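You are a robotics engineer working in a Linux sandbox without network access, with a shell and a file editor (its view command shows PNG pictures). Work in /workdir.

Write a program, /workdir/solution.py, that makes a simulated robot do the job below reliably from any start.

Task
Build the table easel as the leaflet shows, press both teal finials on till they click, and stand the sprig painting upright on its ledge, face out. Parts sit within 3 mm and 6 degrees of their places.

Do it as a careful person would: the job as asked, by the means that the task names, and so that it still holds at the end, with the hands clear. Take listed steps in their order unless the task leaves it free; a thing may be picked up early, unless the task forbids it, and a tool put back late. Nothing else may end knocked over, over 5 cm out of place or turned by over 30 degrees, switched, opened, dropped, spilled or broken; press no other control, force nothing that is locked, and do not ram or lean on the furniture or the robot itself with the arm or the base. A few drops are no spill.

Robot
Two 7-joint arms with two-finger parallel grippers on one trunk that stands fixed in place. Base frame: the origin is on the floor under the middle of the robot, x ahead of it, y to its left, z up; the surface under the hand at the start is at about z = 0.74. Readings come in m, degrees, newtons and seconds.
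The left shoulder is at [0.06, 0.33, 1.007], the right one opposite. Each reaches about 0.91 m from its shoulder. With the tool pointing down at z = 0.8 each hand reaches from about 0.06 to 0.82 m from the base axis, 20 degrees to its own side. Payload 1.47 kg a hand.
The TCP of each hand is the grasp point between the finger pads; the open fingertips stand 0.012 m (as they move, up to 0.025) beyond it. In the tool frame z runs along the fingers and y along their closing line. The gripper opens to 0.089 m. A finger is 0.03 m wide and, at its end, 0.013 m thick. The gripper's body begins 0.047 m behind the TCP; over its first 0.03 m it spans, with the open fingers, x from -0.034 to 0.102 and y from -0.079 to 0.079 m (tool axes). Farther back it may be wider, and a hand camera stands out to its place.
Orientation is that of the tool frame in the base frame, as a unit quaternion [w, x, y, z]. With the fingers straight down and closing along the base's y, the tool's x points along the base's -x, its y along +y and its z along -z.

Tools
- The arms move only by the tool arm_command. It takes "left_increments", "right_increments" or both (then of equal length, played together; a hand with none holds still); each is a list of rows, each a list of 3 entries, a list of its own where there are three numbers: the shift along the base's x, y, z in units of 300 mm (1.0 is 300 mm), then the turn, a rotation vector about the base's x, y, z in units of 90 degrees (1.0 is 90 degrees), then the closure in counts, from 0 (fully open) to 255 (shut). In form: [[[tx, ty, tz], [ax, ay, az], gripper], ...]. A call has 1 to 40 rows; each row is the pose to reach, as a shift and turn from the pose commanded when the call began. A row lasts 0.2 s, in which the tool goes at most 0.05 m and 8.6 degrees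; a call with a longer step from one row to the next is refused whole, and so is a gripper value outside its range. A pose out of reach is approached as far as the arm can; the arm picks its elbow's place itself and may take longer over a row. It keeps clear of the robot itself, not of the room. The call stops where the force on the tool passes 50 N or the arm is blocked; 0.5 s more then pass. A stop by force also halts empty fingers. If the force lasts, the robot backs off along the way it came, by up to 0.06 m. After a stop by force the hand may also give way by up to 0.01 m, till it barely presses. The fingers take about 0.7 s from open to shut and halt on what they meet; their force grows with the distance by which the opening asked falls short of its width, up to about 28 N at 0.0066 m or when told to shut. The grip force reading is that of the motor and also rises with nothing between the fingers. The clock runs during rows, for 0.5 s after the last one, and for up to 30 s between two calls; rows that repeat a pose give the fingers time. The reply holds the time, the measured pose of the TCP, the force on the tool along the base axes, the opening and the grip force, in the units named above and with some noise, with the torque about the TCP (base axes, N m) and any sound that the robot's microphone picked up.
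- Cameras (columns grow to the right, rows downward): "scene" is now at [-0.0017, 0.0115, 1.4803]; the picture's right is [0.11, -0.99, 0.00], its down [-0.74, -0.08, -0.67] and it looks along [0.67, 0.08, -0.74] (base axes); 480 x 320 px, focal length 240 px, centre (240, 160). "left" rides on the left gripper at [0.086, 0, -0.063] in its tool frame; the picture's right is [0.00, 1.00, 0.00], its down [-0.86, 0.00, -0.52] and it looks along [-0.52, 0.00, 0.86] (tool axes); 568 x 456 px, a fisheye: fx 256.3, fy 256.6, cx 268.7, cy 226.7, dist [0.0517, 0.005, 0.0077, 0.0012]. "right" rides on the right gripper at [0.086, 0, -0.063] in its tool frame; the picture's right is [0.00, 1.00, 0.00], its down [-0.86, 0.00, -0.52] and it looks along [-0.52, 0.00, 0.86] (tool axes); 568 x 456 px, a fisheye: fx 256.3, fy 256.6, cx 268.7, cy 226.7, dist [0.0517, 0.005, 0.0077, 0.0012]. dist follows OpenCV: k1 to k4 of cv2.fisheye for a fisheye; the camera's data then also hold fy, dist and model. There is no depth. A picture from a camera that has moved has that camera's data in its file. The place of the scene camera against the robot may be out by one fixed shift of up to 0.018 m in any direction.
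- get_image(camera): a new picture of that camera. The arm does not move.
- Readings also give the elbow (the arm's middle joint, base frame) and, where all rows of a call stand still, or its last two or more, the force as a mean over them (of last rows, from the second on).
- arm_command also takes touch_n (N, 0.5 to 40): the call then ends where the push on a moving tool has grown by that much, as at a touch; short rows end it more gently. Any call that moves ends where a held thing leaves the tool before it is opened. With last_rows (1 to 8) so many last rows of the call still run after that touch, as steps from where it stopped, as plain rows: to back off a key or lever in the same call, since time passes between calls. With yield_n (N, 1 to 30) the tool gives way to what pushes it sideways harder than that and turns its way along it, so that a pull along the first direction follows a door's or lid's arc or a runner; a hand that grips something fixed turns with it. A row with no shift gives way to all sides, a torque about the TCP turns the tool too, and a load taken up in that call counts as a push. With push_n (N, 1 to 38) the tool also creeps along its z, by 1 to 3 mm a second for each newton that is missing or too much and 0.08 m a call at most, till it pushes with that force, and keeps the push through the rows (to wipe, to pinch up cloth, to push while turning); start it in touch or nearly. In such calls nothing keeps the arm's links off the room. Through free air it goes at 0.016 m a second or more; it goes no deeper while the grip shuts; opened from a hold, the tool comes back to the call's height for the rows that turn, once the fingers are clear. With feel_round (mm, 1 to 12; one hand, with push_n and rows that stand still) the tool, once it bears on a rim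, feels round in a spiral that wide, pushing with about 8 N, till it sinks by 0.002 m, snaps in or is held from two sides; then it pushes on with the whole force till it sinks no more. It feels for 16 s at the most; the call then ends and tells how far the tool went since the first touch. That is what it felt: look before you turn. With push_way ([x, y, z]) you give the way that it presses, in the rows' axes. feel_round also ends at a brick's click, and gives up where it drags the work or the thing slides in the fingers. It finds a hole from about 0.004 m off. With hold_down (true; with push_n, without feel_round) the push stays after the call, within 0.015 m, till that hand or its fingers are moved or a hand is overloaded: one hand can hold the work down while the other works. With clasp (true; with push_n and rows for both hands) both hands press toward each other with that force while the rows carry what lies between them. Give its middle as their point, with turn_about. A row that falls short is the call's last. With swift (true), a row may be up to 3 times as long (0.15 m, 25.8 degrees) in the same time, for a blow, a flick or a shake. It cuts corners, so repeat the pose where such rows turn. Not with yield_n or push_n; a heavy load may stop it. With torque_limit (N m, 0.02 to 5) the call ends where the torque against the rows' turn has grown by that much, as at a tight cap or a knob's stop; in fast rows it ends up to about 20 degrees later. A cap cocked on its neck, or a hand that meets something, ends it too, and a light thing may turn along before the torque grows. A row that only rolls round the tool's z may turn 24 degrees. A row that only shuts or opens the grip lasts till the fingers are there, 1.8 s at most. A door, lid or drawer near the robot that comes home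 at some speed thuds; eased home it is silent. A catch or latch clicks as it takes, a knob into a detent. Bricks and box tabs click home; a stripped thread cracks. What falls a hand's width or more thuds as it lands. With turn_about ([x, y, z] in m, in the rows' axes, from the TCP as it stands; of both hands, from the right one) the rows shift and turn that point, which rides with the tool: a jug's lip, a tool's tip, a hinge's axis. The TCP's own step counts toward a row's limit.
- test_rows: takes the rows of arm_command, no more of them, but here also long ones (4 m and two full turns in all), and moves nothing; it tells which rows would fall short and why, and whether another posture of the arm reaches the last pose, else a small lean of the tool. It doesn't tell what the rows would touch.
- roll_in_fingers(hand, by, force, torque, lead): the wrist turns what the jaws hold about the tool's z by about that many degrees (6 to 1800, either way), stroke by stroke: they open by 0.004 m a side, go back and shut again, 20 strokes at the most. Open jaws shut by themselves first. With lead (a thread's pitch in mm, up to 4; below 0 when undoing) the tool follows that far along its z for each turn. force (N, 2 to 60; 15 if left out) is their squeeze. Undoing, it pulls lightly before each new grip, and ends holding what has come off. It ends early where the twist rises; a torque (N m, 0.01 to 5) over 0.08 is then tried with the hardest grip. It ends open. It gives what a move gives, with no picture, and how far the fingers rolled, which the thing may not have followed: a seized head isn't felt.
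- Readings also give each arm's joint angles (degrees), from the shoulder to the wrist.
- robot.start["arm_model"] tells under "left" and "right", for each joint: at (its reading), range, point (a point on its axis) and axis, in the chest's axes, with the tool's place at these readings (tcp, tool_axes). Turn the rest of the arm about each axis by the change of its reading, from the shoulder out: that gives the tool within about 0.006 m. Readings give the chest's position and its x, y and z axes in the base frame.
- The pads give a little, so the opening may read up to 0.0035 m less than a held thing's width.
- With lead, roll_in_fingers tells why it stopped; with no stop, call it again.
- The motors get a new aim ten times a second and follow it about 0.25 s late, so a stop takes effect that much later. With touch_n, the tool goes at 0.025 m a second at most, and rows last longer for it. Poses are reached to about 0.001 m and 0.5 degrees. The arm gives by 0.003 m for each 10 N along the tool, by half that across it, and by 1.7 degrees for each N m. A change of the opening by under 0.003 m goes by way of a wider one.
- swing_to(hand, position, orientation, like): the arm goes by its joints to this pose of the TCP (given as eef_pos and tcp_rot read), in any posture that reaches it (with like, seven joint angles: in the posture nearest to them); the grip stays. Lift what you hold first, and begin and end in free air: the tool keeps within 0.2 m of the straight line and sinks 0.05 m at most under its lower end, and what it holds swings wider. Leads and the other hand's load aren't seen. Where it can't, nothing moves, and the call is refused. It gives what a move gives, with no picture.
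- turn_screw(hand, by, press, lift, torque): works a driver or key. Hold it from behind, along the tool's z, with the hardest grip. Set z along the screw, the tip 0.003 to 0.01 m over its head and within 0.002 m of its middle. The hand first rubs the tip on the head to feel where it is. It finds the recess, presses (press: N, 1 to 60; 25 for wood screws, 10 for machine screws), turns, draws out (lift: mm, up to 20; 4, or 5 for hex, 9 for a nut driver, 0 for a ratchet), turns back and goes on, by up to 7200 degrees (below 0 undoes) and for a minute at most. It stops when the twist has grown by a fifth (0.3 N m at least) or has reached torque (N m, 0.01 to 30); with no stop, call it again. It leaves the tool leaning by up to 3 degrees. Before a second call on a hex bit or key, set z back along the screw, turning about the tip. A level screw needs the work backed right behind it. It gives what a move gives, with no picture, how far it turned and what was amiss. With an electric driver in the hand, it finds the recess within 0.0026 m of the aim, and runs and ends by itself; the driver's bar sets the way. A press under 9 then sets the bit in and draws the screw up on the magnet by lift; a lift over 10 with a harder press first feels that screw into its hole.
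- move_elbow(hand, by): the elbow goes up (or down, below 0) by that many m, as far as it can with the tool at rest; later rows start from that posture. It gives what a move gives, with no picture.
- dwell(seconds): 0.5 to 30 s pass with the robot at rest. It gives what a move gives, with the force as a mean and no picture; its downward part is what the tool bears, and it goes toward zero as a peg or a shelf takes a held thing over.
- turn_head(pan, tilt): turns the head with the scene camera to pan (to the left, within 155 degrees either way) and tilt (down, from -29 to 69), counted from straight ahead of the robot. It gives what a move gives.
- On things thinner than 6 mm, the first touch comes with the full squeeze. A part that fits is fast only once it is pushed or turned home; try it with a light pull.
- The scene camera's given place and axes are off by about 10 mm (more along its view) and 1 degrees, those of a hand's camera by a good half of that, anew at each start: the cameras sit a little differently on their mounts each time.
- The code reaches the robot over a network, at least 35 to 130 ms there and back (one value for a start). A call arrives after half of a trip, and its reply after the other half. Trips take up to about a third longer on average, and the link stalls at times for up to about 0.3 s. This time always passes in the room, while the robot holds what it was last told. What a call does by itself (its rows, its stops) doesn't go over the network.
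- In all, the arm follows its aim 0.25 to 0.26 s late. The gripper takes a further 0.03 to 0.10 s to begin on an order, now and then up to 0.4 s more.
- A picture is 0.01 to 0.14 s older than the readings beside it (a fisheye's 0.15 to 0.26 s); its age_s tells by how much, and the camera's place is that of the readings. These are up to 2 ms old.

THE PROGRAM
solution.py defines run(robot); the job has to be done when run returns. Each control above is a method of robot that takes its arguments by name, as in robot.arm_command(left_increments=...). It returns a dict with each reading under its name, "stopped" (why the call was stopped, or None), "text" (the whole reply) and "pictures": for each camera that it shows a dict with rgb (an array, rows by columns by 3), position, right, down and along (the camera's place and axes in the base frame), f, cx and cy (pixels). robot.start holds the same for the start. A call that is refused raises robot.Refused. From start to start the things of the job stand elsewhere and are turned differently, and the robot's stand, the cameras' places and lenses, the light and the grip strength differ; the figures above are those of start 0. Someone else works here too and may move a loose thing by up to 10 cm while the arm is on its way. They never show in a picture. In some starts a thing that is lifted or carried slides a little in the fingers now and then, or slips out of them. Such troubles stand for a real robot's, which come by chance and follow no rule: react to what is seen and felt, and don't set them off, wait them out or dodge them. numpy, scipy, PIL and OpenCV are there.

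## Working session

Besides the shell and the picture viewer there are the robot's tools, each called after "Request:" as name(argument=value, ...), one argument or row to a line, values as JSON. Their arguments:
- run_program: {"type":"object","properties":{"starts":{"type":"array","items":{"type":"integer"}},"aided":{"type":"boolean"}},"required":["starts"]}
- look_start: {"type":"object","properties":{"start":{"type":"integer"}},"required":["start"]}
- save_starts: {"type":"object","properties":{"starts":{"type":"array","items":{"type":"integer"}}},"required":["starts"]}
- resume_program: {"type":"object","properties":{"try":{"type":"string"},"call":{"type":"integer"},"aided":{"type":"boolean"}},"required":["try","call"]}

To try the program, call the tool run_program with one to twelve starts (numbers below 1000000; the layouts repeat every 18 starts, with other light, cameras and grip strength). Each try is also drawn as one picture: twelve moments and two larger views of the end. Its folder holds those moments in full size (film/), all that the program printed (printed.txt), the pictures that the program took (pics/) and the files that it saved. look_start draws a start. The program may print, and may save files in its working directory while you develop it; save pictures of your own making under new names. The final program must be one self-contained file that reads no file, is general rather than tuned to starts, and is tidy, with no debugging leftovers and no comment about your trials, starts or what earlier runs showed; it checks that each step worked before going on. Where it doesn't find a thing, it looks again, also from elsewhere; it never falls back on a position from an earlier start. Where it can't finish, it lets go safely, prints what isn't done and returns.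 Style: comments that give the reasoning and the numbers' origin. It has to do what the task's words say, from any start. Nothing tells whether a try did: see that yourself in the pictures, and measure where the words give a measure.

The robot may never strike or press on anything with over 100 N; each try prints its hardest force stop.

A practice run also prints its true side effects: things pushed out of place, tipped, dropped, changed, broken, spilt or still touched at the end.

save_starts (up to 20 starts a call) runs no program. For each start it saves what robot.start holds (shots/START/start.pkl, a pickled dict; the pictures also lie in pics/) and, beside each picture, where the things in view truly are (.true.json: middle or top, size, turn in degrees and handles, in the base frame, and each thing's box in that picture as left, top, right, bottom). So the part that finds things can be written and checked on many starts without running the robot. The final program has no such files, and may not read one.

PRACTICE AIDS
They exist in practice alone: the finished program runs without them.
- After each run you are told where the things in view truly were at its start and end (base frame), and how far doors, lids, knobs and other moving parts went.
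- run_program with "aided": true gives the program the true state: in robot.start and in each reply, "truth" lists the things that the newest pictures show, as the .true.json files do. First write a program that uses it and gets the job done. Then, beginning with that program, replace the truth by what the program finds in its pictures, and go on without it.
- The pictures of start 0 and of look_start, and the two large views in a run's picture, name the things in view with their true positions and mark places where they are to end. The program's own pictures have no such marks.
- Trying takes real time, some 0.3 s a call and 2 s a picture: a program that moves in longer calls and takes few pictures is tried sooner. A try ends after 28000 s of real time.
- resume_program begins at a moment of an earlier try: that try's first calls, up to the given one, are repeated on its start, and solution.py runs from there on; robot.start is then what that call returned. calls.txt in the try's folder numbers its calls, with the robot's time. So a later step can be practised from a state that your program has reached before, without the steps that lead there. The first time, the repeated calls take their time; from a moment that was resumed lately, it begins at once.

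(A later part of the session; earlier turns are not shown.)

```bash
cd /workdir; cat src/f_plan.py
```

```text
# ---------------------------------------------------------------- grasps and ways

class Grasp:
    """The tool's pose in a part's frame, the width that it holds, and a cost for a less sure hold."""

    def __init__(self, T, width, cost):
        self.pose, self.width, self.cost = T, width, cost


def pinches(point, axis, down, width, below, leans, cost=0.0, offset=8):
    """Grasps that close along axis on a point, leaning about that axis from the direction down.

    The pads' lowest corner comes to lie below the point by below; a leaning pad takes the point
    toward that corner by up to offset. Sizes in mm; a pad is 30 wide.
    """
    grasps = []
    for lean in leans:
        aside, angle = offset * np.clip(lean / 30, -1, 1), np.radians(lean)
        depth = (below - 15 * abs(np.sin(angle)) + aside * np.sin(angle)) / np.cos(angle)
        T = shift(np.array(point) * MM) @ turn(axis, lean) @ pose(np.transpose([np.cross(axis, down), axis, down]))
        T = T @ shift(aside * MM, 0, depth * MM - tip_reach(width * MM))
        grasps += [Grasp(T @ turn(Z, half), width * MM, cost + abs(lean) / 60) for half in (0, 180)]
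    return grasps


LEANS = (0, 12, -12, 24, -24, 36, -36)
STEEP = LEANS + (48, -48, 58, -58)
DEPTHS = ((5, 0), (-0.5, 3))   # tips 2.5 mm over the ground, or, less sure, high enough to stand over the board's edge
LIFT = 0.03   # a part is first lifted straight up by this much: out of its block, or off what it lies on
SHOVE_GAP = 6 * MM   # fingers that are to push a part come down this far beside it
SHOVE_LEANS = sorted(itertools.product((0, 22, -22, 45, -45), repeat=2), key=lambda pair: np.hypot(*pair))[:-4]
FINIAL_BULGE = (0, 0, 15.5)

# Grasps that are firm enough to build a part in.
GRASPS = {
    # On the long peg's axis, deep enough to hold the plate and leave the peg clear of the palm.
    # Lying flat, it is taken across its flanks, square to the line that halves their taper, by a hand that
    # leans toward the top: leaning as far the other way then stands it up.
    SIDE: (pinches((24, 0, 135), Y, -Z, 12, 22, LEANS[:5])
           + [grasp for face in (1, -1) for z, cost in ((100, 2), (75, 2), (50, 2.3), (125, 3))
              for grasp in pinches((19.4 + 0.093 * (z - 100), 0, z), apply(turn(Y, 5.2), X), -face * Y,
                                   44 - 0.335 * (z - 100), 3.5, face * np.array([0, 30, 38, 45, 52, 60]), cost)]),
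    # In the middle, where the hand passes between the sides, or at an end, outside them.
    LEDGE: [grasp for y in (0, 64, -64) for below, cost in DEPTHS
            for grasp in pinches((-3.5, y, 7.5), X, -Z, 27, below, LEANS, cost + abs(y) / 32)],
    RAIL: [grasp for y in (0, 24, -24, 48, -48) for below, cost in DEPTHS
           for grasp in pinches((0, y, 7.5), X, -Z, 24, below, LEANS, cost + abs(y) / 30)],
    FINIAL: pinches(FINIAL_BULGE, Y, -Z, 23, 10, LEANS) + pinches(FINIAL_BULGE, Y, -Z, 23, 7.5, LEANS[:5], 1),
    # By the top edge only, so that the rear finger stays under the rail.
    PAINTING: pinches((0, 0, 95), X, -Z, 12, 11, LEANS[:3])}

# Grasps that only serve to lay a part down another way or elsewhere. A bar on its flank or its back is held
# by its upper half, so that it touches down before the leaning fingers do.
LYING = inverse(RESTS[FINIAL][1])[:3, :3] @ -Z   # down, as a lying finial has it
ASKEW = turn(Y, 6)[:3, :3]   # an overturned ledge lies aslant: pads quite flush with it would meet the ground
MAKESHIFTS = {
    # On one of its edges, or leaning on something: by the plate, from all round.
    SIDE: [grasp for x, z, leans in ((24, 135, (36, 48, 60, 75, 90, 110)), (24, 135, (-36, -48, -60, -75, -90, -110)),
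                                     (4, 70, (-30, -45, -60, -75, -90, -110, -130)), (30, 70, (30, 45, 60, 75, 90, 110, 130)))
           for lean in leans for grasp in pinches((x, 0, z), Y, apply(turn(Y, lean), -Z), 12, 12, [0])],
    # By any edge; near a corner, a hand that leans first one way and then the other turns it by a quarter.
    PAINTING: [Grasp(flip @ grasp.pose, grasp.width, grasp.cost) for flip in FLIPS[::2]
               for y, leans in ((0, (0, 25, -25, 45, -45)), (30, (0, -25, -45)), (-30, (0, 25, 45)))
               for grasp in pinches((0.5, y, 95), X, -Z, 12, 15, leans, abs(y) / 60)],
    LEDGE: [grasp for y in (0, 32, -32, 60, -60)
            for x, z, axis, down, width in ((-3.5, 32 / 3, X, -Z, 27), (-11, 10.5, Z, X, 21), (4, 6, Z, -X, 12),
                                            (-3.5, -0.5, ASKEW @ X, ASKEW @ Z, 27.5))
            for grasp in pinches((x, y, z), axis, down, width, 6, LEANS, abs(y) / 30)],
    RAIL: [grasp for y in (0, 24, -24, 48, -48) for grasp in pinches((-7, y, 6), Z, X, 12, 6, LEANS, abs(y) / 30)],
    # From lying to upright the hand leans both ways, so first one corner of the pads and then the other
    # is the lowest: the offsets share the room under the bulge between them.
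    FINIAL: (pinches(FINIAL_BULGE, Y, LYING, 23, 9, LEANS) + pinches(FINIAL_BULGE, Y, LYING, 23, 4, LEANS[:5], 1)
             + pinches(FINIAL_BULGE, Y, Z, 23, 5.5, STEEP) + pinches(FINIAL_BULGE, Y, -Z, 23, 10, STEEP[7:])
             + pinches((0, 0, 11.5), Z, X, 23, 3.5, (0, 15, -15, 30, -30, 45, -45), 1)   # by its two ends
             + [grasp for lean, offset in ((25, -0.6), (32, 1.2), (40, 3), (48, 4.9), (55, 6.5))
                for grasp in pinches(FINIAL_BULGE, Y, LYING, 23, 10.2, [lean], 0, offset)])}


class Hold:
    """A grasp on a part at one place: the part's pose and the tool's, the opening to come and go with, the cost."""

    def __init__(self, arm, grasp, part_pose, opening=0.0, back=0.0, cost=np.inf):
        self.arm, self.grasp, self.part_pose = arm, grasp, part_pose
        self.opening, self.back, self.cost = opening, back, cost
        self.lead_in = [np.eye(4)]   # shifts from the tool's pose by which the open fingers get there

    @property
    def tool(self):
        return self.part_pose @ self.grasp.pose

    @property
    def entry(self):
        return self.lead_in[0] @ self.tool

    @property
    def outside(self):
        return self.entry @ shift(0, 0, -self.back)


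class Spot:
    """A part at a pose, and how each grasp of each arm would do there."""
    STEEPEST = 62   # degrees of lean beyond which the wrist comes too near the table

    def __init__(self, world, part, T, rise=LIFT, strict=True):
        """Plans are strict, to leave room and reach for a slide in the fingers; a grasp already made is not."""
        self.shape, self.pose, self.rise, self.strict, self.known = part.shape, T, rise, strict, {}
        self.solids, self.slabs, self.failures = world.solids(part), world.slabs(), part.failures

    def poses(self, grasp):
        return [self.pose @ S for S in SYMMETRIES[self.shape]]

    def ways(self, arm, grasp):
        """The like ways round to take a grasp, cheapest first: the tool upright and the wrist mid-range."""
        if (arm, grasp) not in self.known:
            ways = []
            for T in self.poses(grasp):
                tool = T @ grasp.pose
                lean = 180 - tilt(tool)
                if lean < self.STEEPEST:
                    ways.append([lean / 25 + (arm.chain.roll(tool) / 2.6) ** 4, T, None])
            self.known[arm, grasp] = sorted(ways, key=lambda way: way[0])
        return self.known[arm, grasp]

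    def least(self, arm, grasp):
        return min([way[0] for way in self.ways(arm, grasp)], default=np.inf)

    def best(self, arm, grasp):
        best = Hold(arm, grasp, self.pose)
        for way in self.ways(arm, grasp):
            if way[0] < best.cost:
                way[2] = way[2] or self.test(arm, grasp, way[1], way[0])
                best = min(best, way[2], key=lambda hold: hold.cost)
        return best

    def usable(self, options, most=None):
        """Those of the options (arm, grasp) that can be taken here."""
        return list(itertools.islice((option for option in options if self.best(*option).cost < np.inf), most))

    def test(self, arm, grasp, T, cost):
        """The hold with its cost, which is endless if the hand has no room or the arm no reach."""
        hold = Hold(arm, grasp, T)
        tool = hold.tool
        hold.back = tip_reach(grasp.width) - apply(inverse(grasp.pose), self.shape.corners)[:, 2].min() + 0.025
        # A part is let down by touch, so a hand that has one already may as well reach the ground first.
        costs, least, lowest = {}, *np.multiply((2.5, 1.2) if self.strict else (1, -3.5), MM)
        if not arm.chain.near(tool) or clearance(apply(tool, hand_at(grasp.width).corners), self.slabs) < lowest:
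            return hold
        for opening, narrowness in ((grasp.width + 0.018, 0), (grasp.width + 0.008, 0.5)) if grasp.width else ((0, 0),):
            skin = hand_at(opening).skin
            fouls = self.strict and opening and clearance(apply(tool, skin), self.shape.at(T), 0.01) < 2 * MM
            room = 0 if fouls else 0.01
            for P in ([tool @ shift(0, 0, -back) for back in np.arange(0, hold.back, 0.02)]
                      + [shift(0, 0, self.rise * share) @ tool for share in (0.5, 1)]):
                if room > least:
                    room = min(room, clearance(apply(P, skin), self.solids, 0.01))
            if room > least and clearance(apply(tool, skin), self.slabs, 0.01) > lowest:
                costs[opening] = narrowness + 2.5 * (1 - room / 0.01)
        if not costs:
            return hold
        hold.opening = min(costs, key=costs.get)
        q = arm.chain.natural(tool, self.strict)
        for P in (tool, hold.outside, shift(0, 0, self.rise) @ tool):
            q = None if q is None else arm.chain.solve(P, q, strict=self.strict)
            if q is None or arm.chain.wrist_room(q, self.solids) < (0.01 if self.strict else 0.005):
                return hold
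        stretch = max(0.0, np.radians(70) - q[3])   # a nearly straight arm is less exact
        hold.cost = cost + costs[hold.opening] + 1.5 * stretch
        return hold


class Scoop(Spot):
    """The painting, lying flat. It is too wide for the fingers, but where an edge overhangs, the lower finger
    of a leaning hand can lift that edge until the painting lies between the pads."""
    STEEPEST = 72

    def raising(self, grasp, degrees):
        """The motion that lifts the grasped edge about the opposite one, and a point of that edge's underside."""
        offset = apply(grasp.pose, (0, 0, 0.012)) - PAINTING.middle
        out = max((Y, -Y, Z, -Z), key=lambda way: way @ offset)
        down = -np.sign(self.pose[2, 0]) * X
        near, far = (apply(self.pose, PAINTING.middle + 6 * MM * down + sign * 51 * MM * out) for sign in (1, -1))
        return about(far, turn(self.pose[:3, :3] @ np.cross(down, out), degrees)), near

    def poses(self, grasp):
        return [self.raising(grasp, degrees)[0] @ self.pose for degrees in (35, 45, 55)]

    def test(self, arm, grasp, T, cost):
        angle = angle_between(self.pose, T)
        # Wide enough for the upper finger to pass over the painting while the lower one passes under it.
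        opening = (0.02 + 0.019 * np.sin(np.radians(angle))) / np.cos(np.radians(angle))
        slack = (opening - grasp.width) / 2   # the last of the lift is done by the closing finger
        up, near = T[:3, 0] * np.sign(T[2, 0]), self.raising(grasp, 0)[1]
        hold = Hold(arm, grasp, T)
        lead_in = [shift(apply(self.raising(grasp, degrees)[0], near) - apply(T @ inverse(self.pose), near) + slack * up)
                   for degrees in np.linspace(-2.5, angle - np.degrees(slack / 0.102), 8)[:-1]] + hold.lead_in
        entry = super().test(arm, Grasp(inverse(self.pose) @ lead_in[0] @ hold.tool, opening - 0.018, 0), self.pose, 0)
        if entry.cost < np.inf and entry.opening > opening - MM and clearance(apply(T, PAINTING.skin), self.solids) > -MM:
            hold = super().test(arm, grasp, T, cost + entry.cost + angle / 15)
            hold.lead_in, hold.opening, hold.back = lead_in, opening, 0.035
        return hold


def lies_flat(part):
    return part.shape is PAINTING and abs(part.pose[2, 0]) > 0.8


def transfer(options, start, end):
    """The cheapest pair of holds at two spots with one of the options (arm, grasp); None if there is none."""
    def own(arm, grasp):
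        return grasp.cost + 0.8 * start.failures[arm, grasp]

    def least(option):
        return own(*option) + start.least(*option) + end.least(*option)

    best, lowest = None, np.inf
    for option in sorted(options, key=least):
        if least(option) >= lowest:
            break
        take = start.best(*option)
        if take.cost < np.inf:
            give = end.best(*option)
            if own(*option) + take.cost + give.cost < lowest:
                best, lowest = (take, give), own(*option) + take.cost + give.cost
    return best


def contact(skin, way):
    """Where fingers that come along a way, aimed at a part's middle, meet it, and how low they reach there."""
    offsets = skin - skin.mean(0)
    lane = offsets[np.abs(offsets @ np.cross(Z, way)) < 14 * MM]
    first = lane[lane @ way < (lane @ way).min() + 4 * MM]
    return skin.mean(0) + way * (first @ way).min() + Z * (first[:, 2].max() - min(8 * MM, 0.5 * np.ptp(first[:, 2]) + 3 * MM))


def shove(arms, spot, point, way, length, leans, overlap=8 * MM):
    """A hold with which shut fingers push a part by length along a level way, or None.

    Their lowest overlap meets the part just over a point. Leans (backwards, sideways) are tried in their order.
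    """
    across, pads = np.cross(Z, way), np.vstack([pad.skin(2 * MM) for pad in hand_at(0).solids[:2]])
    upright = pose(np.transpose([np.cross(across, -Z), across, -Z]))
    for back, aside in leans:
        holds = []
        for quarter, arm in itertools.product((0, 90, 180, 270), arms):
            tool = turn(way, aside) @ turn(across, -back) @ upright @ turn(Z, quarter)
            tips = apply(tool, pads)
            tips = tips[tips[:, 2] < tips[:, 2].min() + overlap]
            tool = shift(point - way * (tips @ way).max() - across * (tips @ across).mean() - Z * tips[:, 2].min()) @ tool
            stroke = []
            for ahead in np.linspace(-SHOVE_GAP, length, 2 + int(length / 0.03)):
                grasp = Grasp(inverse(spot.pose) @ shift(way * ahead) @ tool, 0, 0)
                stroke.append(spot.test(arm, grasp, spot.pose, (arm.chain.roll(tool) / 2.6) ** 4 + quarter % 180 / 90))
                if stroke[-1].cost == np.inf:
                    break
            stroke[0].cost = max(hold.cost for hold in stroke)
            holds.append(stroke[0])
        best = min(holds, key=lambda hold: hold.cost)
        if best.cost < np.inf:
            return best
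    return None


def route(world, chain, start, goal, points, part=None):
    """Poses by which a tool gets from start to goal with its points clear of everything but a part, or None.

    It rises, crosses and sinks, or comes in level from the front. The lowest crossing wins, since a part
    that slips then falls least.
    """
    margin = 0.02   # also covers a part that slides in the fingers on the way
    solids = world.obstacles(part)

    def room(T):
        return clearance(apply(T, points), solids, margin)

    def clear(poses, need):
        way = along(poses, 0.012, 6)
        q = chain.natural(poses[0], strict=False)
        if q is None:   # a leaning hand's posture is more surely found from the upright end
            way, q = way[::-1], chain.natural(poses[-1], strict=False)
        for T in way:
            q = None if q is None or room(T) < need else chain.solve(T, q, strict=False)
            if q is None or chain.wrist_room(q, solids) < 0.005:
                return False
        return True

    @functools.cache
    def exit_from(end, height, front):
        """The poses that lead from the start (0) or the goal (1) into free air at a height, or None."""
        T = (start, goal)[end]
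        for back, righting in itertools.product((0, 0.04, 0.08), (0, 0.6) if tilt(T) < 160 else (0,)):
            ahead = shift(-front * world.board[:3, 0]) @ T @ shift(0, 0, -back)
            above = about(ahead[:3, 3], turn(unit(np.cross(T[:3, 2], -Z)), righting * (180 - tilt(T)))) @ ahead
            if height > ahead[2, 3]:
                above = chain.within_reach(shift(0, 0, height - ahead[2, 3]) @ above)
            need = min(2.5 * MM, room(T) - 0.7 * MM)
            if above is not None and room(above) >= margin and clear([T, ahead, above], need):
                return ahead, above
        return None

    def cost(option):
        height, detour, front = option
        first, last = (apply(inverse(world.table), T[:3, 3])[0] for T in (start, goal))
        foremost = min(last - front, (first + last - front) / 2 + detour[0])
        brink = max(TABLE_FRONT * MM + 0.13 - foremost, 0) * bool(part)   # what fell off the table would be lost
        return height + 0.35 * np.hypot(*detour) + 0.5 * front + 1.5 * brink

    floor = min(start[2, 3], goal[2, 3])
    detours = [(0.0, 0.0)] + [(x, y) for x in (-0.2, -0.1, 0, 0.1) for y in (-0.14, 0, 0.14) if x or y]
    options = itertools.product(np.arange(floor, max(floor, 1.1) + 0.01, 0.02), detours, (0, 0.04, 0.07, 0.1))
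    for height, detour, front in sorted(options, key=cost):
        first, last = exit_from(0, height, 0), exit_from(1, height, front)
        if first and last:
            middle = chain.halfway(first[1], last[1])
            middle[:2, 3] += detour
            if room(middle) >= margin and clear([first[1], middle, last[1]], margin):
                return [*first, middle, *last[::-1], goal]
    return None


def passable(world, part, take, give, rise):
    """Whether there are ways to a hold, on with the part to another, and away again. What fails is struck out."""
    arm, hand = take.arm, hand_at(take.opening).skin
    laden = np.vstack([hand, apply(inverse(take.grasp.pose), part.shape.skin)])
    for hold, *leg in ((take, arm.rest, take.outside, hand), (give, give.outside, arm.rest, hand, part),
                       (give, shift(0, 0, LIFT) @ take.tool, shift(0, 0, rise) @ give.tool, laden, part)):
        if not route(world, arm.chain, *leg):
            hold.cost = np.inf
            return False
    return True
```

```bash
cd /workdir; cat src/g_job.py
```

```text
# ---------------------------------------------------------------- the job

TABLE_HEIGHT = 0.74   # as the task gives it; the board is 6 mm thick
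# Poses for an overview, for the left hand: x and y from the board's middle, then turns about z, x and y.
# The mount can only be told from views that are turned and tilted against each other.
OVERVIEW = [(-0.06, 0.33, 0, 0, -22), (-0.07, 0.26, 80, 0, 0), (-0.13, 0.3, -80, 15, 0), (-0.14, 0.14, -140, 0, -5),
            (-0.08, 0.04, -70, 0, -20), (-0.07, 0.06, 0, -20, 0), (-0.1, 0.2, 20, 25, 10)]
HOVER = 0.022   # a part is carried to this far over where it engages: it may have slid down in the fingers on the way
# Where to aim (x and y in mm, turn) if a part does not go in: as measured, twice, then round about, in steps
# as wide as the play of a tab in its slot.
NUDGES = [(0, 0, 0), (0, 0, 0), (-1.1, 0, 0), (1.1, 0, 0), (0, 1, 0), (0, -1, 0), (0, 0, 1.5), (0, 0, -1.5),
          (2.2, 0, 0), (-2.2, 0, 0)]


class Moved(Trouble):
    """A part was not where it had been seen; nothing has been touched."""
    patience = 6


class Cramped(Trouble):
    """A part could not be taken where it lay and was pushed aside, which may have moved others too."""
    patience = 8


class Missing(Trouble):
    """A search of the whole table has not found a part."""
    patience = 1


class Load:
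    """The part that a hand holds, with its pose in the tool frame."""

    def __init__(self, part, hold):
        self.part, self.arm, self.width, self.pose = part, hold.arm, hold.grasp.width, inverse(hold.grasp.pose)
        self.mishaps = 0

    @property
    def place(self):
        return self.arm.tool @ self.pose

    @property
    def grasp(self):
        return Grasp(inverse(self.pose), self.width, 0)

    def height(self, goal):
        return (apply(self.place, self.part.shape.middle) - apply(goal, self.part.shape.middle))[2]

    def is_held(self):
        return abs(self.arm.opening - self.width + MM) < max(3.5 * MM, 0.15 * self.width)   # the pads give a little


class Job:
    def __init__(self, robot):
        self.robot, self.readings = robot, dict(robot.start)
        self.arms = [Arm(robot, self.readings, name) for name in ("left", "right")]
        self.world = self.load = None
        self.attempt = None        # the part, arm and grasp of the move that is under way
        self.busy = self.arms[0]   # the arm that was used last; the other one is at rest

    # ------------------------------------------------------------ getting about and looking

    def unfold(self, arm):
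        """From the start pose to the rest pose, high over everything, with the wrist unwound."""
        up = arm.aim.copy()
        up[0, 3], up[2, 3] = min(up[0, 3], 0.4), arm.rest[2, 3]
        roll = np.degrees(arm.joints[6]) * np.sign(arm.chain.forward(arm.joints)[2][6, 2])
        arm.travel(up, up @ turn(Z, roll / 2), up @ turn(Z, roll), arm.rest)
        arm.swing(arm.rest)

    def way_to(self, arm, goal):
        points, load = hand_at(arm.opening).skin, self.load
        if load:
            points = np.vstack([points, apply(load.pose, load.part.shape.skin)])
        poses = route(self.world, arm.chain, arm.aim, goal, points, load and load.part)
        if not poses:
            raise Trouble(f"the {arm.name} arm has no clear way")
        return poses

    def park(self, arm):
        if distance(arm.aim, arm.rest) > 0.01:
            try:
                arm.travel(*self.way_to(arm, arm.rest))
            except Trouble:   # feel the way up and toward the shoulder, high enough for the arm to swing
                inward = unit((arm.chain.shoulder - arm.aim[:3, 3]) * (1, 1, 0))
                raised = shift(0, 0, 0.04) @ arm.aim
                arm.move(raised, shift(0.08 * inward + (arm.rest - raised)[2, 3] * Z) @ raised, step=5 * MM, touch_n=8)
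                if arm.tool[2, 3] < arm.rest[2, 3] - 0.07:
                    raise
                arm.swing(arm.rest)
        if arm.twist() > 17 or arm.strained:
            arm.swing(arm.rest)

    def go(self, arm, goal):
        # The robot lets the elbow drift; ways are planned for the plain posture, so that is taken again in time.
        if arm is not self.busy or not self.load and (arm.twist() > 50 or arm.strained):
            self.park(self.busy)
            self.busy = arm
        arm.travel(*self.way_to(arm, goal), step=0.03 if self.load else 0.045)

    def find_board(self):
        ground = ground_grid((0.15, -0.75), (1.0, 0.75), Sweep.STEP) + (TABLE_HEIGHT + 6 * MM) * Z
        for pan, down in ((4, 52), (-10, 46), (18, 46), (4, 62)):
            self.robot.turn_head(pan=pan, tilt=down)
            self.robot.dwell(seconds=0.5)
            board = Sweep([View(self.robot.get_image(camera="scene")["pictures"]["scene"])], ground).board()
            if board is not None:
                return board
        raise Trouble("the blue board is nowhere to be seen")

    def overview(self, arm, offset=(0, 0)):
        """Pictures of an arm's half of the table, from over the tallest part."""
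        views, s = [], arm.sign
        for x, y, yaw, roll, pitch in OVERVIEW:
            T = arm.chain.within_reach(self.world.board @ shift(x + offset[0], s * (y + offset[1]), 0.255) @ turn(X, s * roll)
                                       @ turn(Y, pitch) @ turn(Z, s * yaw) @ FINGERS_DOWN)
            if T is not None:
                self.go(arm, T)
                arm.grip(FULL_OPENING)
                views.append(arm.look())
        return views

    def survey(self):
        """Calibrate both hand cameras, then measure the board and find the parts."""
        for arm in self.arms:
            self.unfold(arm)
        world = self.world = World(self.find_board())
        own = {arm: [] for arm in self.arms}
        for arm in self.arms:
            for offset in ((0, 0), (-0.04, -0.05)):
                own[arm] += self.overview(arm, offset)
                arm.mount, quality = calibrate(own[arm], world.board[2, 3])
                if quality > 0.45:
                    break
        views = sum(own.values(), [])
        if not world.follow_board(views, 28):
            raise Trouble("the hand cameras do not find the board")
        fixed = BOARD.at(world.board)
        kept = [(part.shape, locate(part.shape, world.board @ part.home, views, fixed, (2, 2, 0.5, 0.1, 0.1, 1)))
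                for part in world.parts if part.home is not None]
        for arm in self.arms:
            arm.mount = recalibrate(own[arm], [(shape, fit.pose) for shape, fit in kept if fit.support > 0.4], fixed)
        world.follow_board(views, 2)
        world.table = world.board
        world.search(world.parts, views)
        world.picture = world.hues(world.board @ PAINTING_BLOCK, views)

    def views_of(self, point, count):
        """Close pictures of a place from several sides, with the open hand as low as is safe."""
        arm = min(self.arms, key=lambda arm: np.linalg.norm(point - arm.chain.shoulder) - 0.12 * (arm is self.busy))
        solids, skin, views = self.world.obstacles(), hand_at(FULL_OPENING).skin, []
        x, y, _ = point - arm.chain.shoulder
        for yaw in np.degrees(np.arctan2(y, x)) + arm.sign * np.array([125, -125, 0, 65, -65]):
            # 40 mm to the camera's far side of the TCP, a thing is in the middle of the picture and clear of the fingers.
            poses = (arm.chain.within_reach(level(point + height * Z, yaw) @ shift(0.04, 0, 0) @ FINGERS_DOWN)
                     for height in np.arange(0.1, 0.31, 0.025))
            T = next((T for T in poses if T is not None and clearance(apply(T, skin), solids, 0.04) >= 0.03), None)
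            if T is not None and len(views) < count:
                self.go(arm, T)
                arm.grip(FULL_OPENING)
                views.append(arm.look())
        return views

    def find(self, part):
        """Make sure where and how a loose part lies: at its place, near it, or anywhere on the table."""
        world = self.world
        for offset in (None, (0, 0), (-0.06, 0.06)):
            if offset is not None:
                views = [view for arm in sorted(self.arms, key=lambda arm: arm is not self.busy)
                         for view in self.overview(arm, offset)]
                world.search(world.lost(), views)
            for _ in range(2):
                known = part.last if part.pose is None else part.pose
                if known is None:
                    break
                middle = apply(known, part.shape.middle)
                views = self.views_of(world.ground(middle), 3 if part.pose is None or part.shape is PAINTING else 2)
                if part.pose is not None and world.confirm(part, part.pose, views):
                    return
                world.put(part, None)
                world.search([part], views, middle)
                if part.pose is None:
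                    break
        part.last = None
        raise Missing(f"the {part.name} cannot be found")

    # ------------------------------------------------------------ picking

    def sight(self, part, hold):
        """Look at the part under the hand and fit the grasp to where it is now."""
        before = part.pose
        view = hold.arm.look()
        if not (self.world.follow(part, [view]) if part.sure else self.world.confirm(part, before, [view])):
            self.world.put(part, None)
            raise Moved(f"the {part.name} is gone")
        self.world.watch(view, part)
        if np.any(np.array(misfit(part.shape, part.pose, before)) > (5 * MM, 5)):
            raise Moved(f"the {part.name} does not lie as it was seen before")
        now = min((part.pose @ S for S in SYMMETRIES[part.shape]), key=lambda T: angle_between(T, before))
        hold.part_pose = now @ inverse(before) @ hold.part_pose

    def grasp(self, part, hold):
        arm, self.attempt = hold.arm, (part, hold.arm, hold.grasp)
        self.go(arm, hold.outside)
        arm.grip(hold.opening)
        self.sight(part, hold)
        arm.travel(hold.outside, step=0.02)
        try:
            arm.creep(hold.entry)
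            self.sight(part, hold)
            arm.settle(hold.entry, 0.9 * MM)
            self.world.put(part, None)
            if hold.lead_in[1:]:
                arm.travel(*(T @ hold.tool for T in hold.lead_in[1:]), step=5 * MM)
            arm.grip(0)
            load = Load(part, hold)
            if not load.is_held():
                arm.grip(hold.opening)
                raise Trouble(f"the fingers missed the {part.name}")
        except Trouble:
            arm.travel(*(T @ hold.tool for T in hold.lead_in[-2::-1]), hold.outside, step=0.015)
            raise
        self.load, part.held, arm.heard = load, True, ""

    def pick(self, part, hold):
        self.grasp(part, hold)
        hold.arm.creep(shift(0, 0, LIFT) @ hold.arm.aim)

    # ------------------------------------------------------------ placing

    def measure(self, on_base):
        """See how the part sits in the fingers and, in the same picture, where the easel is."""
        load, world = self.load, self.world
        view, shape = load.arm.look(), load.part.shape
        if not load.is_held():
            raise Trouble(f"the {shape.name} slipped out")
        # The pads fix it across their faces; along them it may have slid or swung.
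        twist = 6 if load.width > 0.035 else 0.7   # on the side's tapered flanks the pads fix less
        near, far = (0.7, 0.4, 0.7, 0.5, 0.7, 0.5), (6, 0.5, 9, twist, 10, twist)
        if shape is PAINTING:   # edge-on, a swing can hardly be told from a slide; it hangs plumb, so take the slide
            far = (0.7, 0.5, 9, 0.7, 0.7, 0.7)
        fit = track(shape, load.place, [view], world.solids(), near, far, frame=view.tool)
        if fit.support < FOUND - 0.1:
            raise Trouble(f"the {shape.name} cannot be made out in the fingers")
        if shape is not PAINTING or distance(fit.pose, load.place) > 3 * MM:   # less would be the fit's own error
            load.pose = inverse(view.tool) @ fit.pose
        if on_base and not world.follow(world.base, [view], shape.at(fit.pose)):
            raise Trouble("the easel is not where it was")

    def align(self, goal, gap, on_base):
        """Hold the part at a gap over its goal, until a new picture asks for hardly any change."""
        load = self.load
        for _ in range(4):
            target = shift(0, 0, gap) @ goal() @ inverse(load.pose)
            load.arm.creep(target)
            self.measure(on_base)
            if np.all(np.array(misfit(load.part.shape, target @ load.pose, shift(0, 0, gap) @ goal())) < (2 * MM, 2)):
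                return

    def lower(self, give, entry, on_base):
        """Carry the part over its place and let it down by touch until it is in. Returns its hold there."""
        load, world, arm = self.load, self.world, self.load.arm
        anchor = (lambda: world.base.pose) if on_base else (lambda: world.board)
        place, nudge = inverse(anchor()) @ give.part_pose, NUDGES[0]

        def goal():
            return anchor() @ level(place[:3, 3] + np.r_[nudge[:2], 0] * MM, nudge[2]) @ pose(place[:3, :3])

        self.go(arm, shift(0, 0, entry + HOVER) @ goal() @ inverse(load.pose))
        self.measure(on_base)
        for nudge in NUDGES:
            give = Spot(world, load.part, goal(), entry + 0.01, strict=False).test(arm, load.grasp, goal(), 0)
            if give.cost == np.inf:
                raise Trouble(f"the {load.part.name} has slid so that the hand has no room")
            self.align(goal, entry + 5 * MM, on_base)
            arm.settle(shift(0, 0, entry + 4 * MM) @ goal() @ inverse(load.pose), 0.6 * MM, load.pose[:3, 3])
            arm.feel(shift(0, 0, -load.height(goal()) - 9 * MM) @ arm.aim, 5)
            if "snap" in arm.heard:
                return give
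            if abs(load.height(goal())) > 2 * MM:
                self.measure(on_base)
            # A hidden slide blurs the painting's height, and only the lip, a whole entry up, could hold it back.
            slack = 0.75 * entry if load.part.shape is PAINTING else entry / 2 if entry else 0.012
            if abs(load.height(goal())) < slack:
                return give
            arm.creep(shift(0, 0, max(entry + 5 * MM - load.height(goal()), 3 * MM)) @ arm.aim)
        raise Trouble(f"the {load.part.name} does not go into its place")

    def press(self, step):
        """Push a finial home, harder each time, until it clicks."""
        load, arm = self.load, self.load.arm
        for force in (8, 14, 20):
            if "snap" not in arm.heard:
                arm.feel(shift(0, 0, -10 * MM) @ arm.aim, force, step=MM)
        # After a touch the arm backs off a little and draws the side up by the finial: set it down again.
        arm.travel(shift(0, 0, -np.clip(load.height(self.world.base.pose @ step.final), 0, 0.01)) @ arm.aim, step=2 * MM)
        if "snap" not in arm.heard:   # then it was on already, or it stands beside its peg
            self.measure(on_base=True)
            if misfit(FINIAL, load.place, self.world.base.pose @ step.final)[0] > 3 * MM:
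                raise Trouble("the finial does not click")

    def tip_back(self):
        """Let the upright painting go and ease its top back between the loose fingers.

        The rail is in the way of leaning it in the grip. It passes its tipping point at 7 degrees and then
        lies on the rear pad, which goes back as far as the rail allows.
        """
        load, base = self.load, self.world.base.pose
        arm, play = load.arm, 3 * MM
        top = apply(load.place, (0, 0, PAINTING.corners[:, 2].max()))
        load.part.last, load.part.held, self.load = load.place, False, None
        arm.grip(load.width + 2 * play)
        tips = apply(arm.aim, hand_at(load.width + 2 * play).corners)[:, 2].min()
        raised = shift(0, 0, top[2] - 7 * MM - tips) @ arm.aim
        pad = apply(inverse(base) @ arm.tool, (0, 0, tip_reach(load.width)))[0] + load.width / 2 + play
        room = RAIL.corners[:, 0].min() + TOP_PEG[0] * MM - 13 * MM - 3 * MM - pad
        arm.travel(raised, step=0.005)
        arm.feel(shift(base[:3, 0] * room) @ raised, 5)
        arm.travel(shift(0, 0, 0.012) @ arm.aim, step=0.002)

    def release(self, opening, back):
        """Open and back off along the fingers. Until it is seen again, the part counts as lost."""
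        arm = self.busy
        if self.load:
            self.load.part.last, self.load.part.held, self.load = self.load.place, False, None
            arm.grip(opening)
        arm.travel(arm.aim @ shift(0, 0, -back), step=0.012)

    def set_down(self, give=None):
        """Put the held part down at a free place. One that is let go past its tipping point stays lost."""
        world, load, shape = self.world, self.load, self.load.part.shape
        if give is None:
            holds = (Spot(world, load.part, T, strict=False).best(load.arm, load.grasp)
                     for T in itertools.islice(world.stages(load.part, load.place, RESTS[shape]), 150))
            give = next((hold for hold in holds if hold.cost < np.inf), None)
            if give is None:
                return self.let_go()
        in_block = shape in BLOCK_DEPTHS and any(distance(give.part_pose, T) < MM for T in world.blocks(shape))
        give = self.lower(give, BLOCK_DEPTHS[shape] if in_block else 0, on_base=False)
        self.release(give.opening, give.back)
        if min(tilt(give.part_pose @ S @ inverse(rest)) for S in SYMMETRIES[shape] for rest in RESTS[shape]) < 5 or in_block:
            world.put(load.part, give.part_pose)

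    def let_go(self):
        """The last resort: lower the load as it hangs, over a free place if there is a way, till it touches."""
        world, load, arm = self.world, self.load, self.load.arm
        points = np.vstack([apply(load.place, load.part.shape.skin), apply(arm.aim, hand_at(arm.opening).skin)])
        foot = np.r_[apply(load.place, load.part.shape.middle)[:2], points[:, 2].min()]
        spots = apply(world.board, ground_grid((-0.09, -0.3), (0.1, 0.31), 0.03).reshape(-1, 3))
        free = [spot for spot in spots if arm.chain.natural(shift(spot - foot) @ arm.aim, strict=False) is not None]
        with contextlib.suppress(Trouble, ValueError):
            spot = max(free, key=lambda spot: clearance(points + spot - foot, world.solids(), 0.05)
                       - 0.03 * np.linalg.norm(spot - foot))
            self.go(arm, shift(spot - foot + 0.03 * Z) @ arm.aim)
        arm.move(shift(0, 0, -0.25) @ arm.aim, step=4 * MM, touch_n=3)
        self.release(arm.opening + 0.012, 0.05)

    def push(self, hold, way, length):
        """Push a part along with shut fingers, no harder than the loose base and board stand."""
        arm = hold.arm
        self.go(arm, hold.outside)
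        arm.grip(0)
        if not arm.feel(hold.tool, 4, step=5 * MM):
            arm.settle(hold.tool, 0.6 * MM)
            arm.feel(shift(way * (SHOVE_GAP + length)) @ arm.aim, 4, step=2 * MM if length < 0.02 else 5 * MM)
        clear = shift(-way * 4 * MM) @ arm.aim
        arm.travel(clear, clear @ shift(0, 0, -hold.back), step=0.01)

    def dislodge(self, part):
        """Push a part that no grasp fits into the open, or the flat painting on toward where it can be scooped up."""
        world, spot, skin = self.world, Spot(self.world, part, part.pose), apply(part.pose, part.shape.skin)
        options = list(itertools.product(self.arms, MAKESHIFTS[PAINTING]))
        slides = itertools.islice(world.slides(), 60) if lies_flat(part) else ()
        slides = ((way, min(length, 0.14)) for way, length, end in slides if Scoop(world, part, end).usable(options, 1))
        for way, length in itertools.chain(itertools.islice(slides, 10), world.escapes(part)[:40]):
            hold = shove(self.arms, spot, contact(skin, way), way, length, SHOVE_LEANS)
            if hold and route(world, hold.arm.chain, hold.arm.rest, hold.outside, hand_at(0).skin):
                self.push(hold, way, length)
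                world.put(part, shift(way * length) @ part.pose)
                world.put(part, None)
                raise Cramped(f"the {part.name} had to be pushed")
        raise Trouble(f"the {part.name} cannot be taken where it lies")

    def centre(self, part):
        """Nothing guides the painting along the ledge: ease it to the middle, by its edge and low, lest it tip."""
        offset = apply(part.seat, PAINTING.middle)[1]
        way = -np.sign(offset) * self.world.base.pose[:3, 1]
        edge = apply(part.pose, (0, np.sign(offset) * 51 * MM, 25 * MM))
        leans = [(20, 0), (30, 0), (40, 0)]
        hold = shove(self.arms, Spot(self.world, part, part.pose), edge, way, abs(offset), leans, overlap=0.025)
        if hold is None:
            raise Trouble("there is no room to push the painting to the middle")
        self.push(hold, way, abs(offset))
        self.world.adopt(part, part.step, self.world.base.pose @ part.step.final)

    # ------------------------------------------------------------ the steps

    def plan(self, part, options, start, end):
        """The best holds for taking a part from one spot to another for which there are also ways, or None."""
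        for _ in range(6):
            holds = transfer(options, start, end)
            if holds is None or passable(self.world, part, *holds, end.rise):
                return holds
        return None

    def regrasp(self, part, end):
        """Lay a part down in between, where and how it can be taken for its place, or at least is nearer to that."""
        world, shape = self.world, part.shape
        start = (Scoop if lies_flat(part) else Spot)(world, part, part.pose)
        firm = list(itertools.product(self.arms, GRASPS[shape]))
        every = firm + list(itertools.product(self.arms, MAKESHIFTS[shape]))
        usable, number = start.usable(every), rest_number(shape, part.pose)
        tipped = TIPPED.get((shape, number))

        def stages(*rests):
            return [Spot(world, part, T) for T in itertools.islice(world.stages(part, part.pose, rests), 80 * bool(usable))]

        def ready(stage):
            return tipped is not None or transfer(firm, stage, end)

        goals = stages(RESTS[shape][0] if tipped is None else tipped)
        halts = stages(*[RESTS[shape][0] @ flip for flip in FLIPS] if shape is PAINTING else [RESTS[shape][number]])
        best_goals = functools.cache(lambda: list(itertools.islice(filter(ready, goals), 8)))
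        for options, leads_on in ((goals, ready), (halts * (tipped is None), ready),
                                  (halts, lambda stage: any(transfer(every, stage, goal) for goal in best_goals())),
                                  (halts * lies_flat(part), lambda stage: True)):
            for stage in options:
                holds = transfer(usable, start, stage) and leads_on(stage) and self.plan(part, usable, start, stage)
                if holds:
                    self.pick(part, holds[0])
                    return self.set_down(holds[1])
        self.dislodge(part)

    def do(self, step):
        """Do a step, or bring its part nearer to where that can be done."""
        world = self.world
        goal = world.base.pose @ step.place
        part = min((part for part in world.parts if part.shape is step.shape and part.step is None),
                   key=lambda part: np.inf if part.pose is None else distance(part.pose, goal))
        if part.pose is None or part.shape is PAINTING and not part.sure:
            self.find(part)
        if part.shape is not FINIAL and world.adopt(part, step, part.pose):
            return
        end = Spot(world, part, goal, step.entry + HOVER)
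        firm = list(itertools.product(self.arms, GRASPS[part.shape]))
        holds = self.plan(part, firm, Spot(world, part, part.pose), end)
        if holds is None:
            return self.regrasp(part, end)
        take, give = holds
        if part.shape is FINIAL and np.all(np.array(misfit(FINIAL, part.pose, goal)) < (6 * MM, 10)):
            self.grasp(part, take)   # it is on its peg and may be fast: press, don't lift
        else:
            self.pick(part, take)
            give = self.lower(give, step.entry, on_base=True)
        if step.shape is FINIAL:
            self.press(step)
        elif step.shape is PAINTING:
            self.tip_back()
        self.release(give.opening, give.back)
        world.adopt(part, step, world.base.pose @ step.final)
        views = [take.arm.look()]
        if not (world.follow(world.base, views) and world.review(views, [part])):
            self.audit()

    def audit(self):
        """Look the easel over from all sides; what is not in its place counts as open again."""
        world, base = self.world, self.world.base
        views = []
        for _ in range(2):
            if base.pose is None:
                self.find(base)
            views = self.views_of(apply(base.pose, (0, 0, 0.05)), 3)
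            if world.follow(base, views):
                world.review(views, world.built(), strike=True)
                return views
            world.put(base, None)
        raise Trouble("the easel cannot be made out")

    def empty_hand(self):
        """Get rid of the load after a trouble: by plan at first, and more plainly each time that this fails."""
        load, arm = self.load, self.load.arm
        load.mishaps += 1
        if arm.opening < 3 * MM or "snap" in arm.heard or load.mishaps > 2:
            self.release(arm.opening + 0.012, 0.0 if arm.opening < 3 * MM else 0.04)
        elif load.is_held() and load.mishaps == 1:
            self.measure(on_base=False)
            self.set_down()
        else:
            self.let_go()

    def recover(self):
        """Whatever went wrong, get the hand empty and see where everything is, before anything else is moved."""
        if self.load:
            self.empty_hand()
        self.audit()
        for part in self.world.lost():
            if part.last is not None:
                with contextlib.suppress(Missing):   # it is looked for again when its step comes
                    self.find(part)

    def build(self):
        world, troubles = self.world, []
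        shaken, checked = world.base.pose is None, False
        for _ in range(60):
            try:
                if shaken:
                    self.recover()
                    shaken = False
                elif world.open_steps():
                    checked = False
                    self.do(world.open_steps()[0])
                elif not checked:
                    self.audit()
                    checked = True
                elif abs(apply(world.painting.seat, PAINTING.middle)[1]) > 1.8 * MM:
                    checked = False
                    self.centre(world.painting)
                else:
                    return
            except Trouble as trouble:
                troubles.append((len(world.built()), str(trouble)))
                if troubles.count(troubles[-1]) > trouble.patience:
                    raise
                print(f"Trying again: {trouble}.")
                if not isinstance(trouble, Moved):
                    shaken = True
                    if self.attempt:
                        self.attempt[0].failures[self.attempt[1:]] += 1
            self.attempt = None

    def finish(self):
        """Leave the hands empty and clear of the work."""
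        while self.load:
            with contextlib.suppress(Trouble):
                self.empty_hand()
        with contextlib.suppress(Trouble):
            self.park(self.busy)


def run(robot):
    job = Job(robot)
    try:
        job.survey()
        job.build()
    except Trouble as trouble:
        print(f"Stopped: {trouble}.")
    if job.world:
        job.finish()
    missing = [step.name for step in (job.world.open_steps() if job.world else STEPS)]
    print("Not done: " + ", ".join(missing) + "." if missing else "The easel is built and the painting stands on it.")
```

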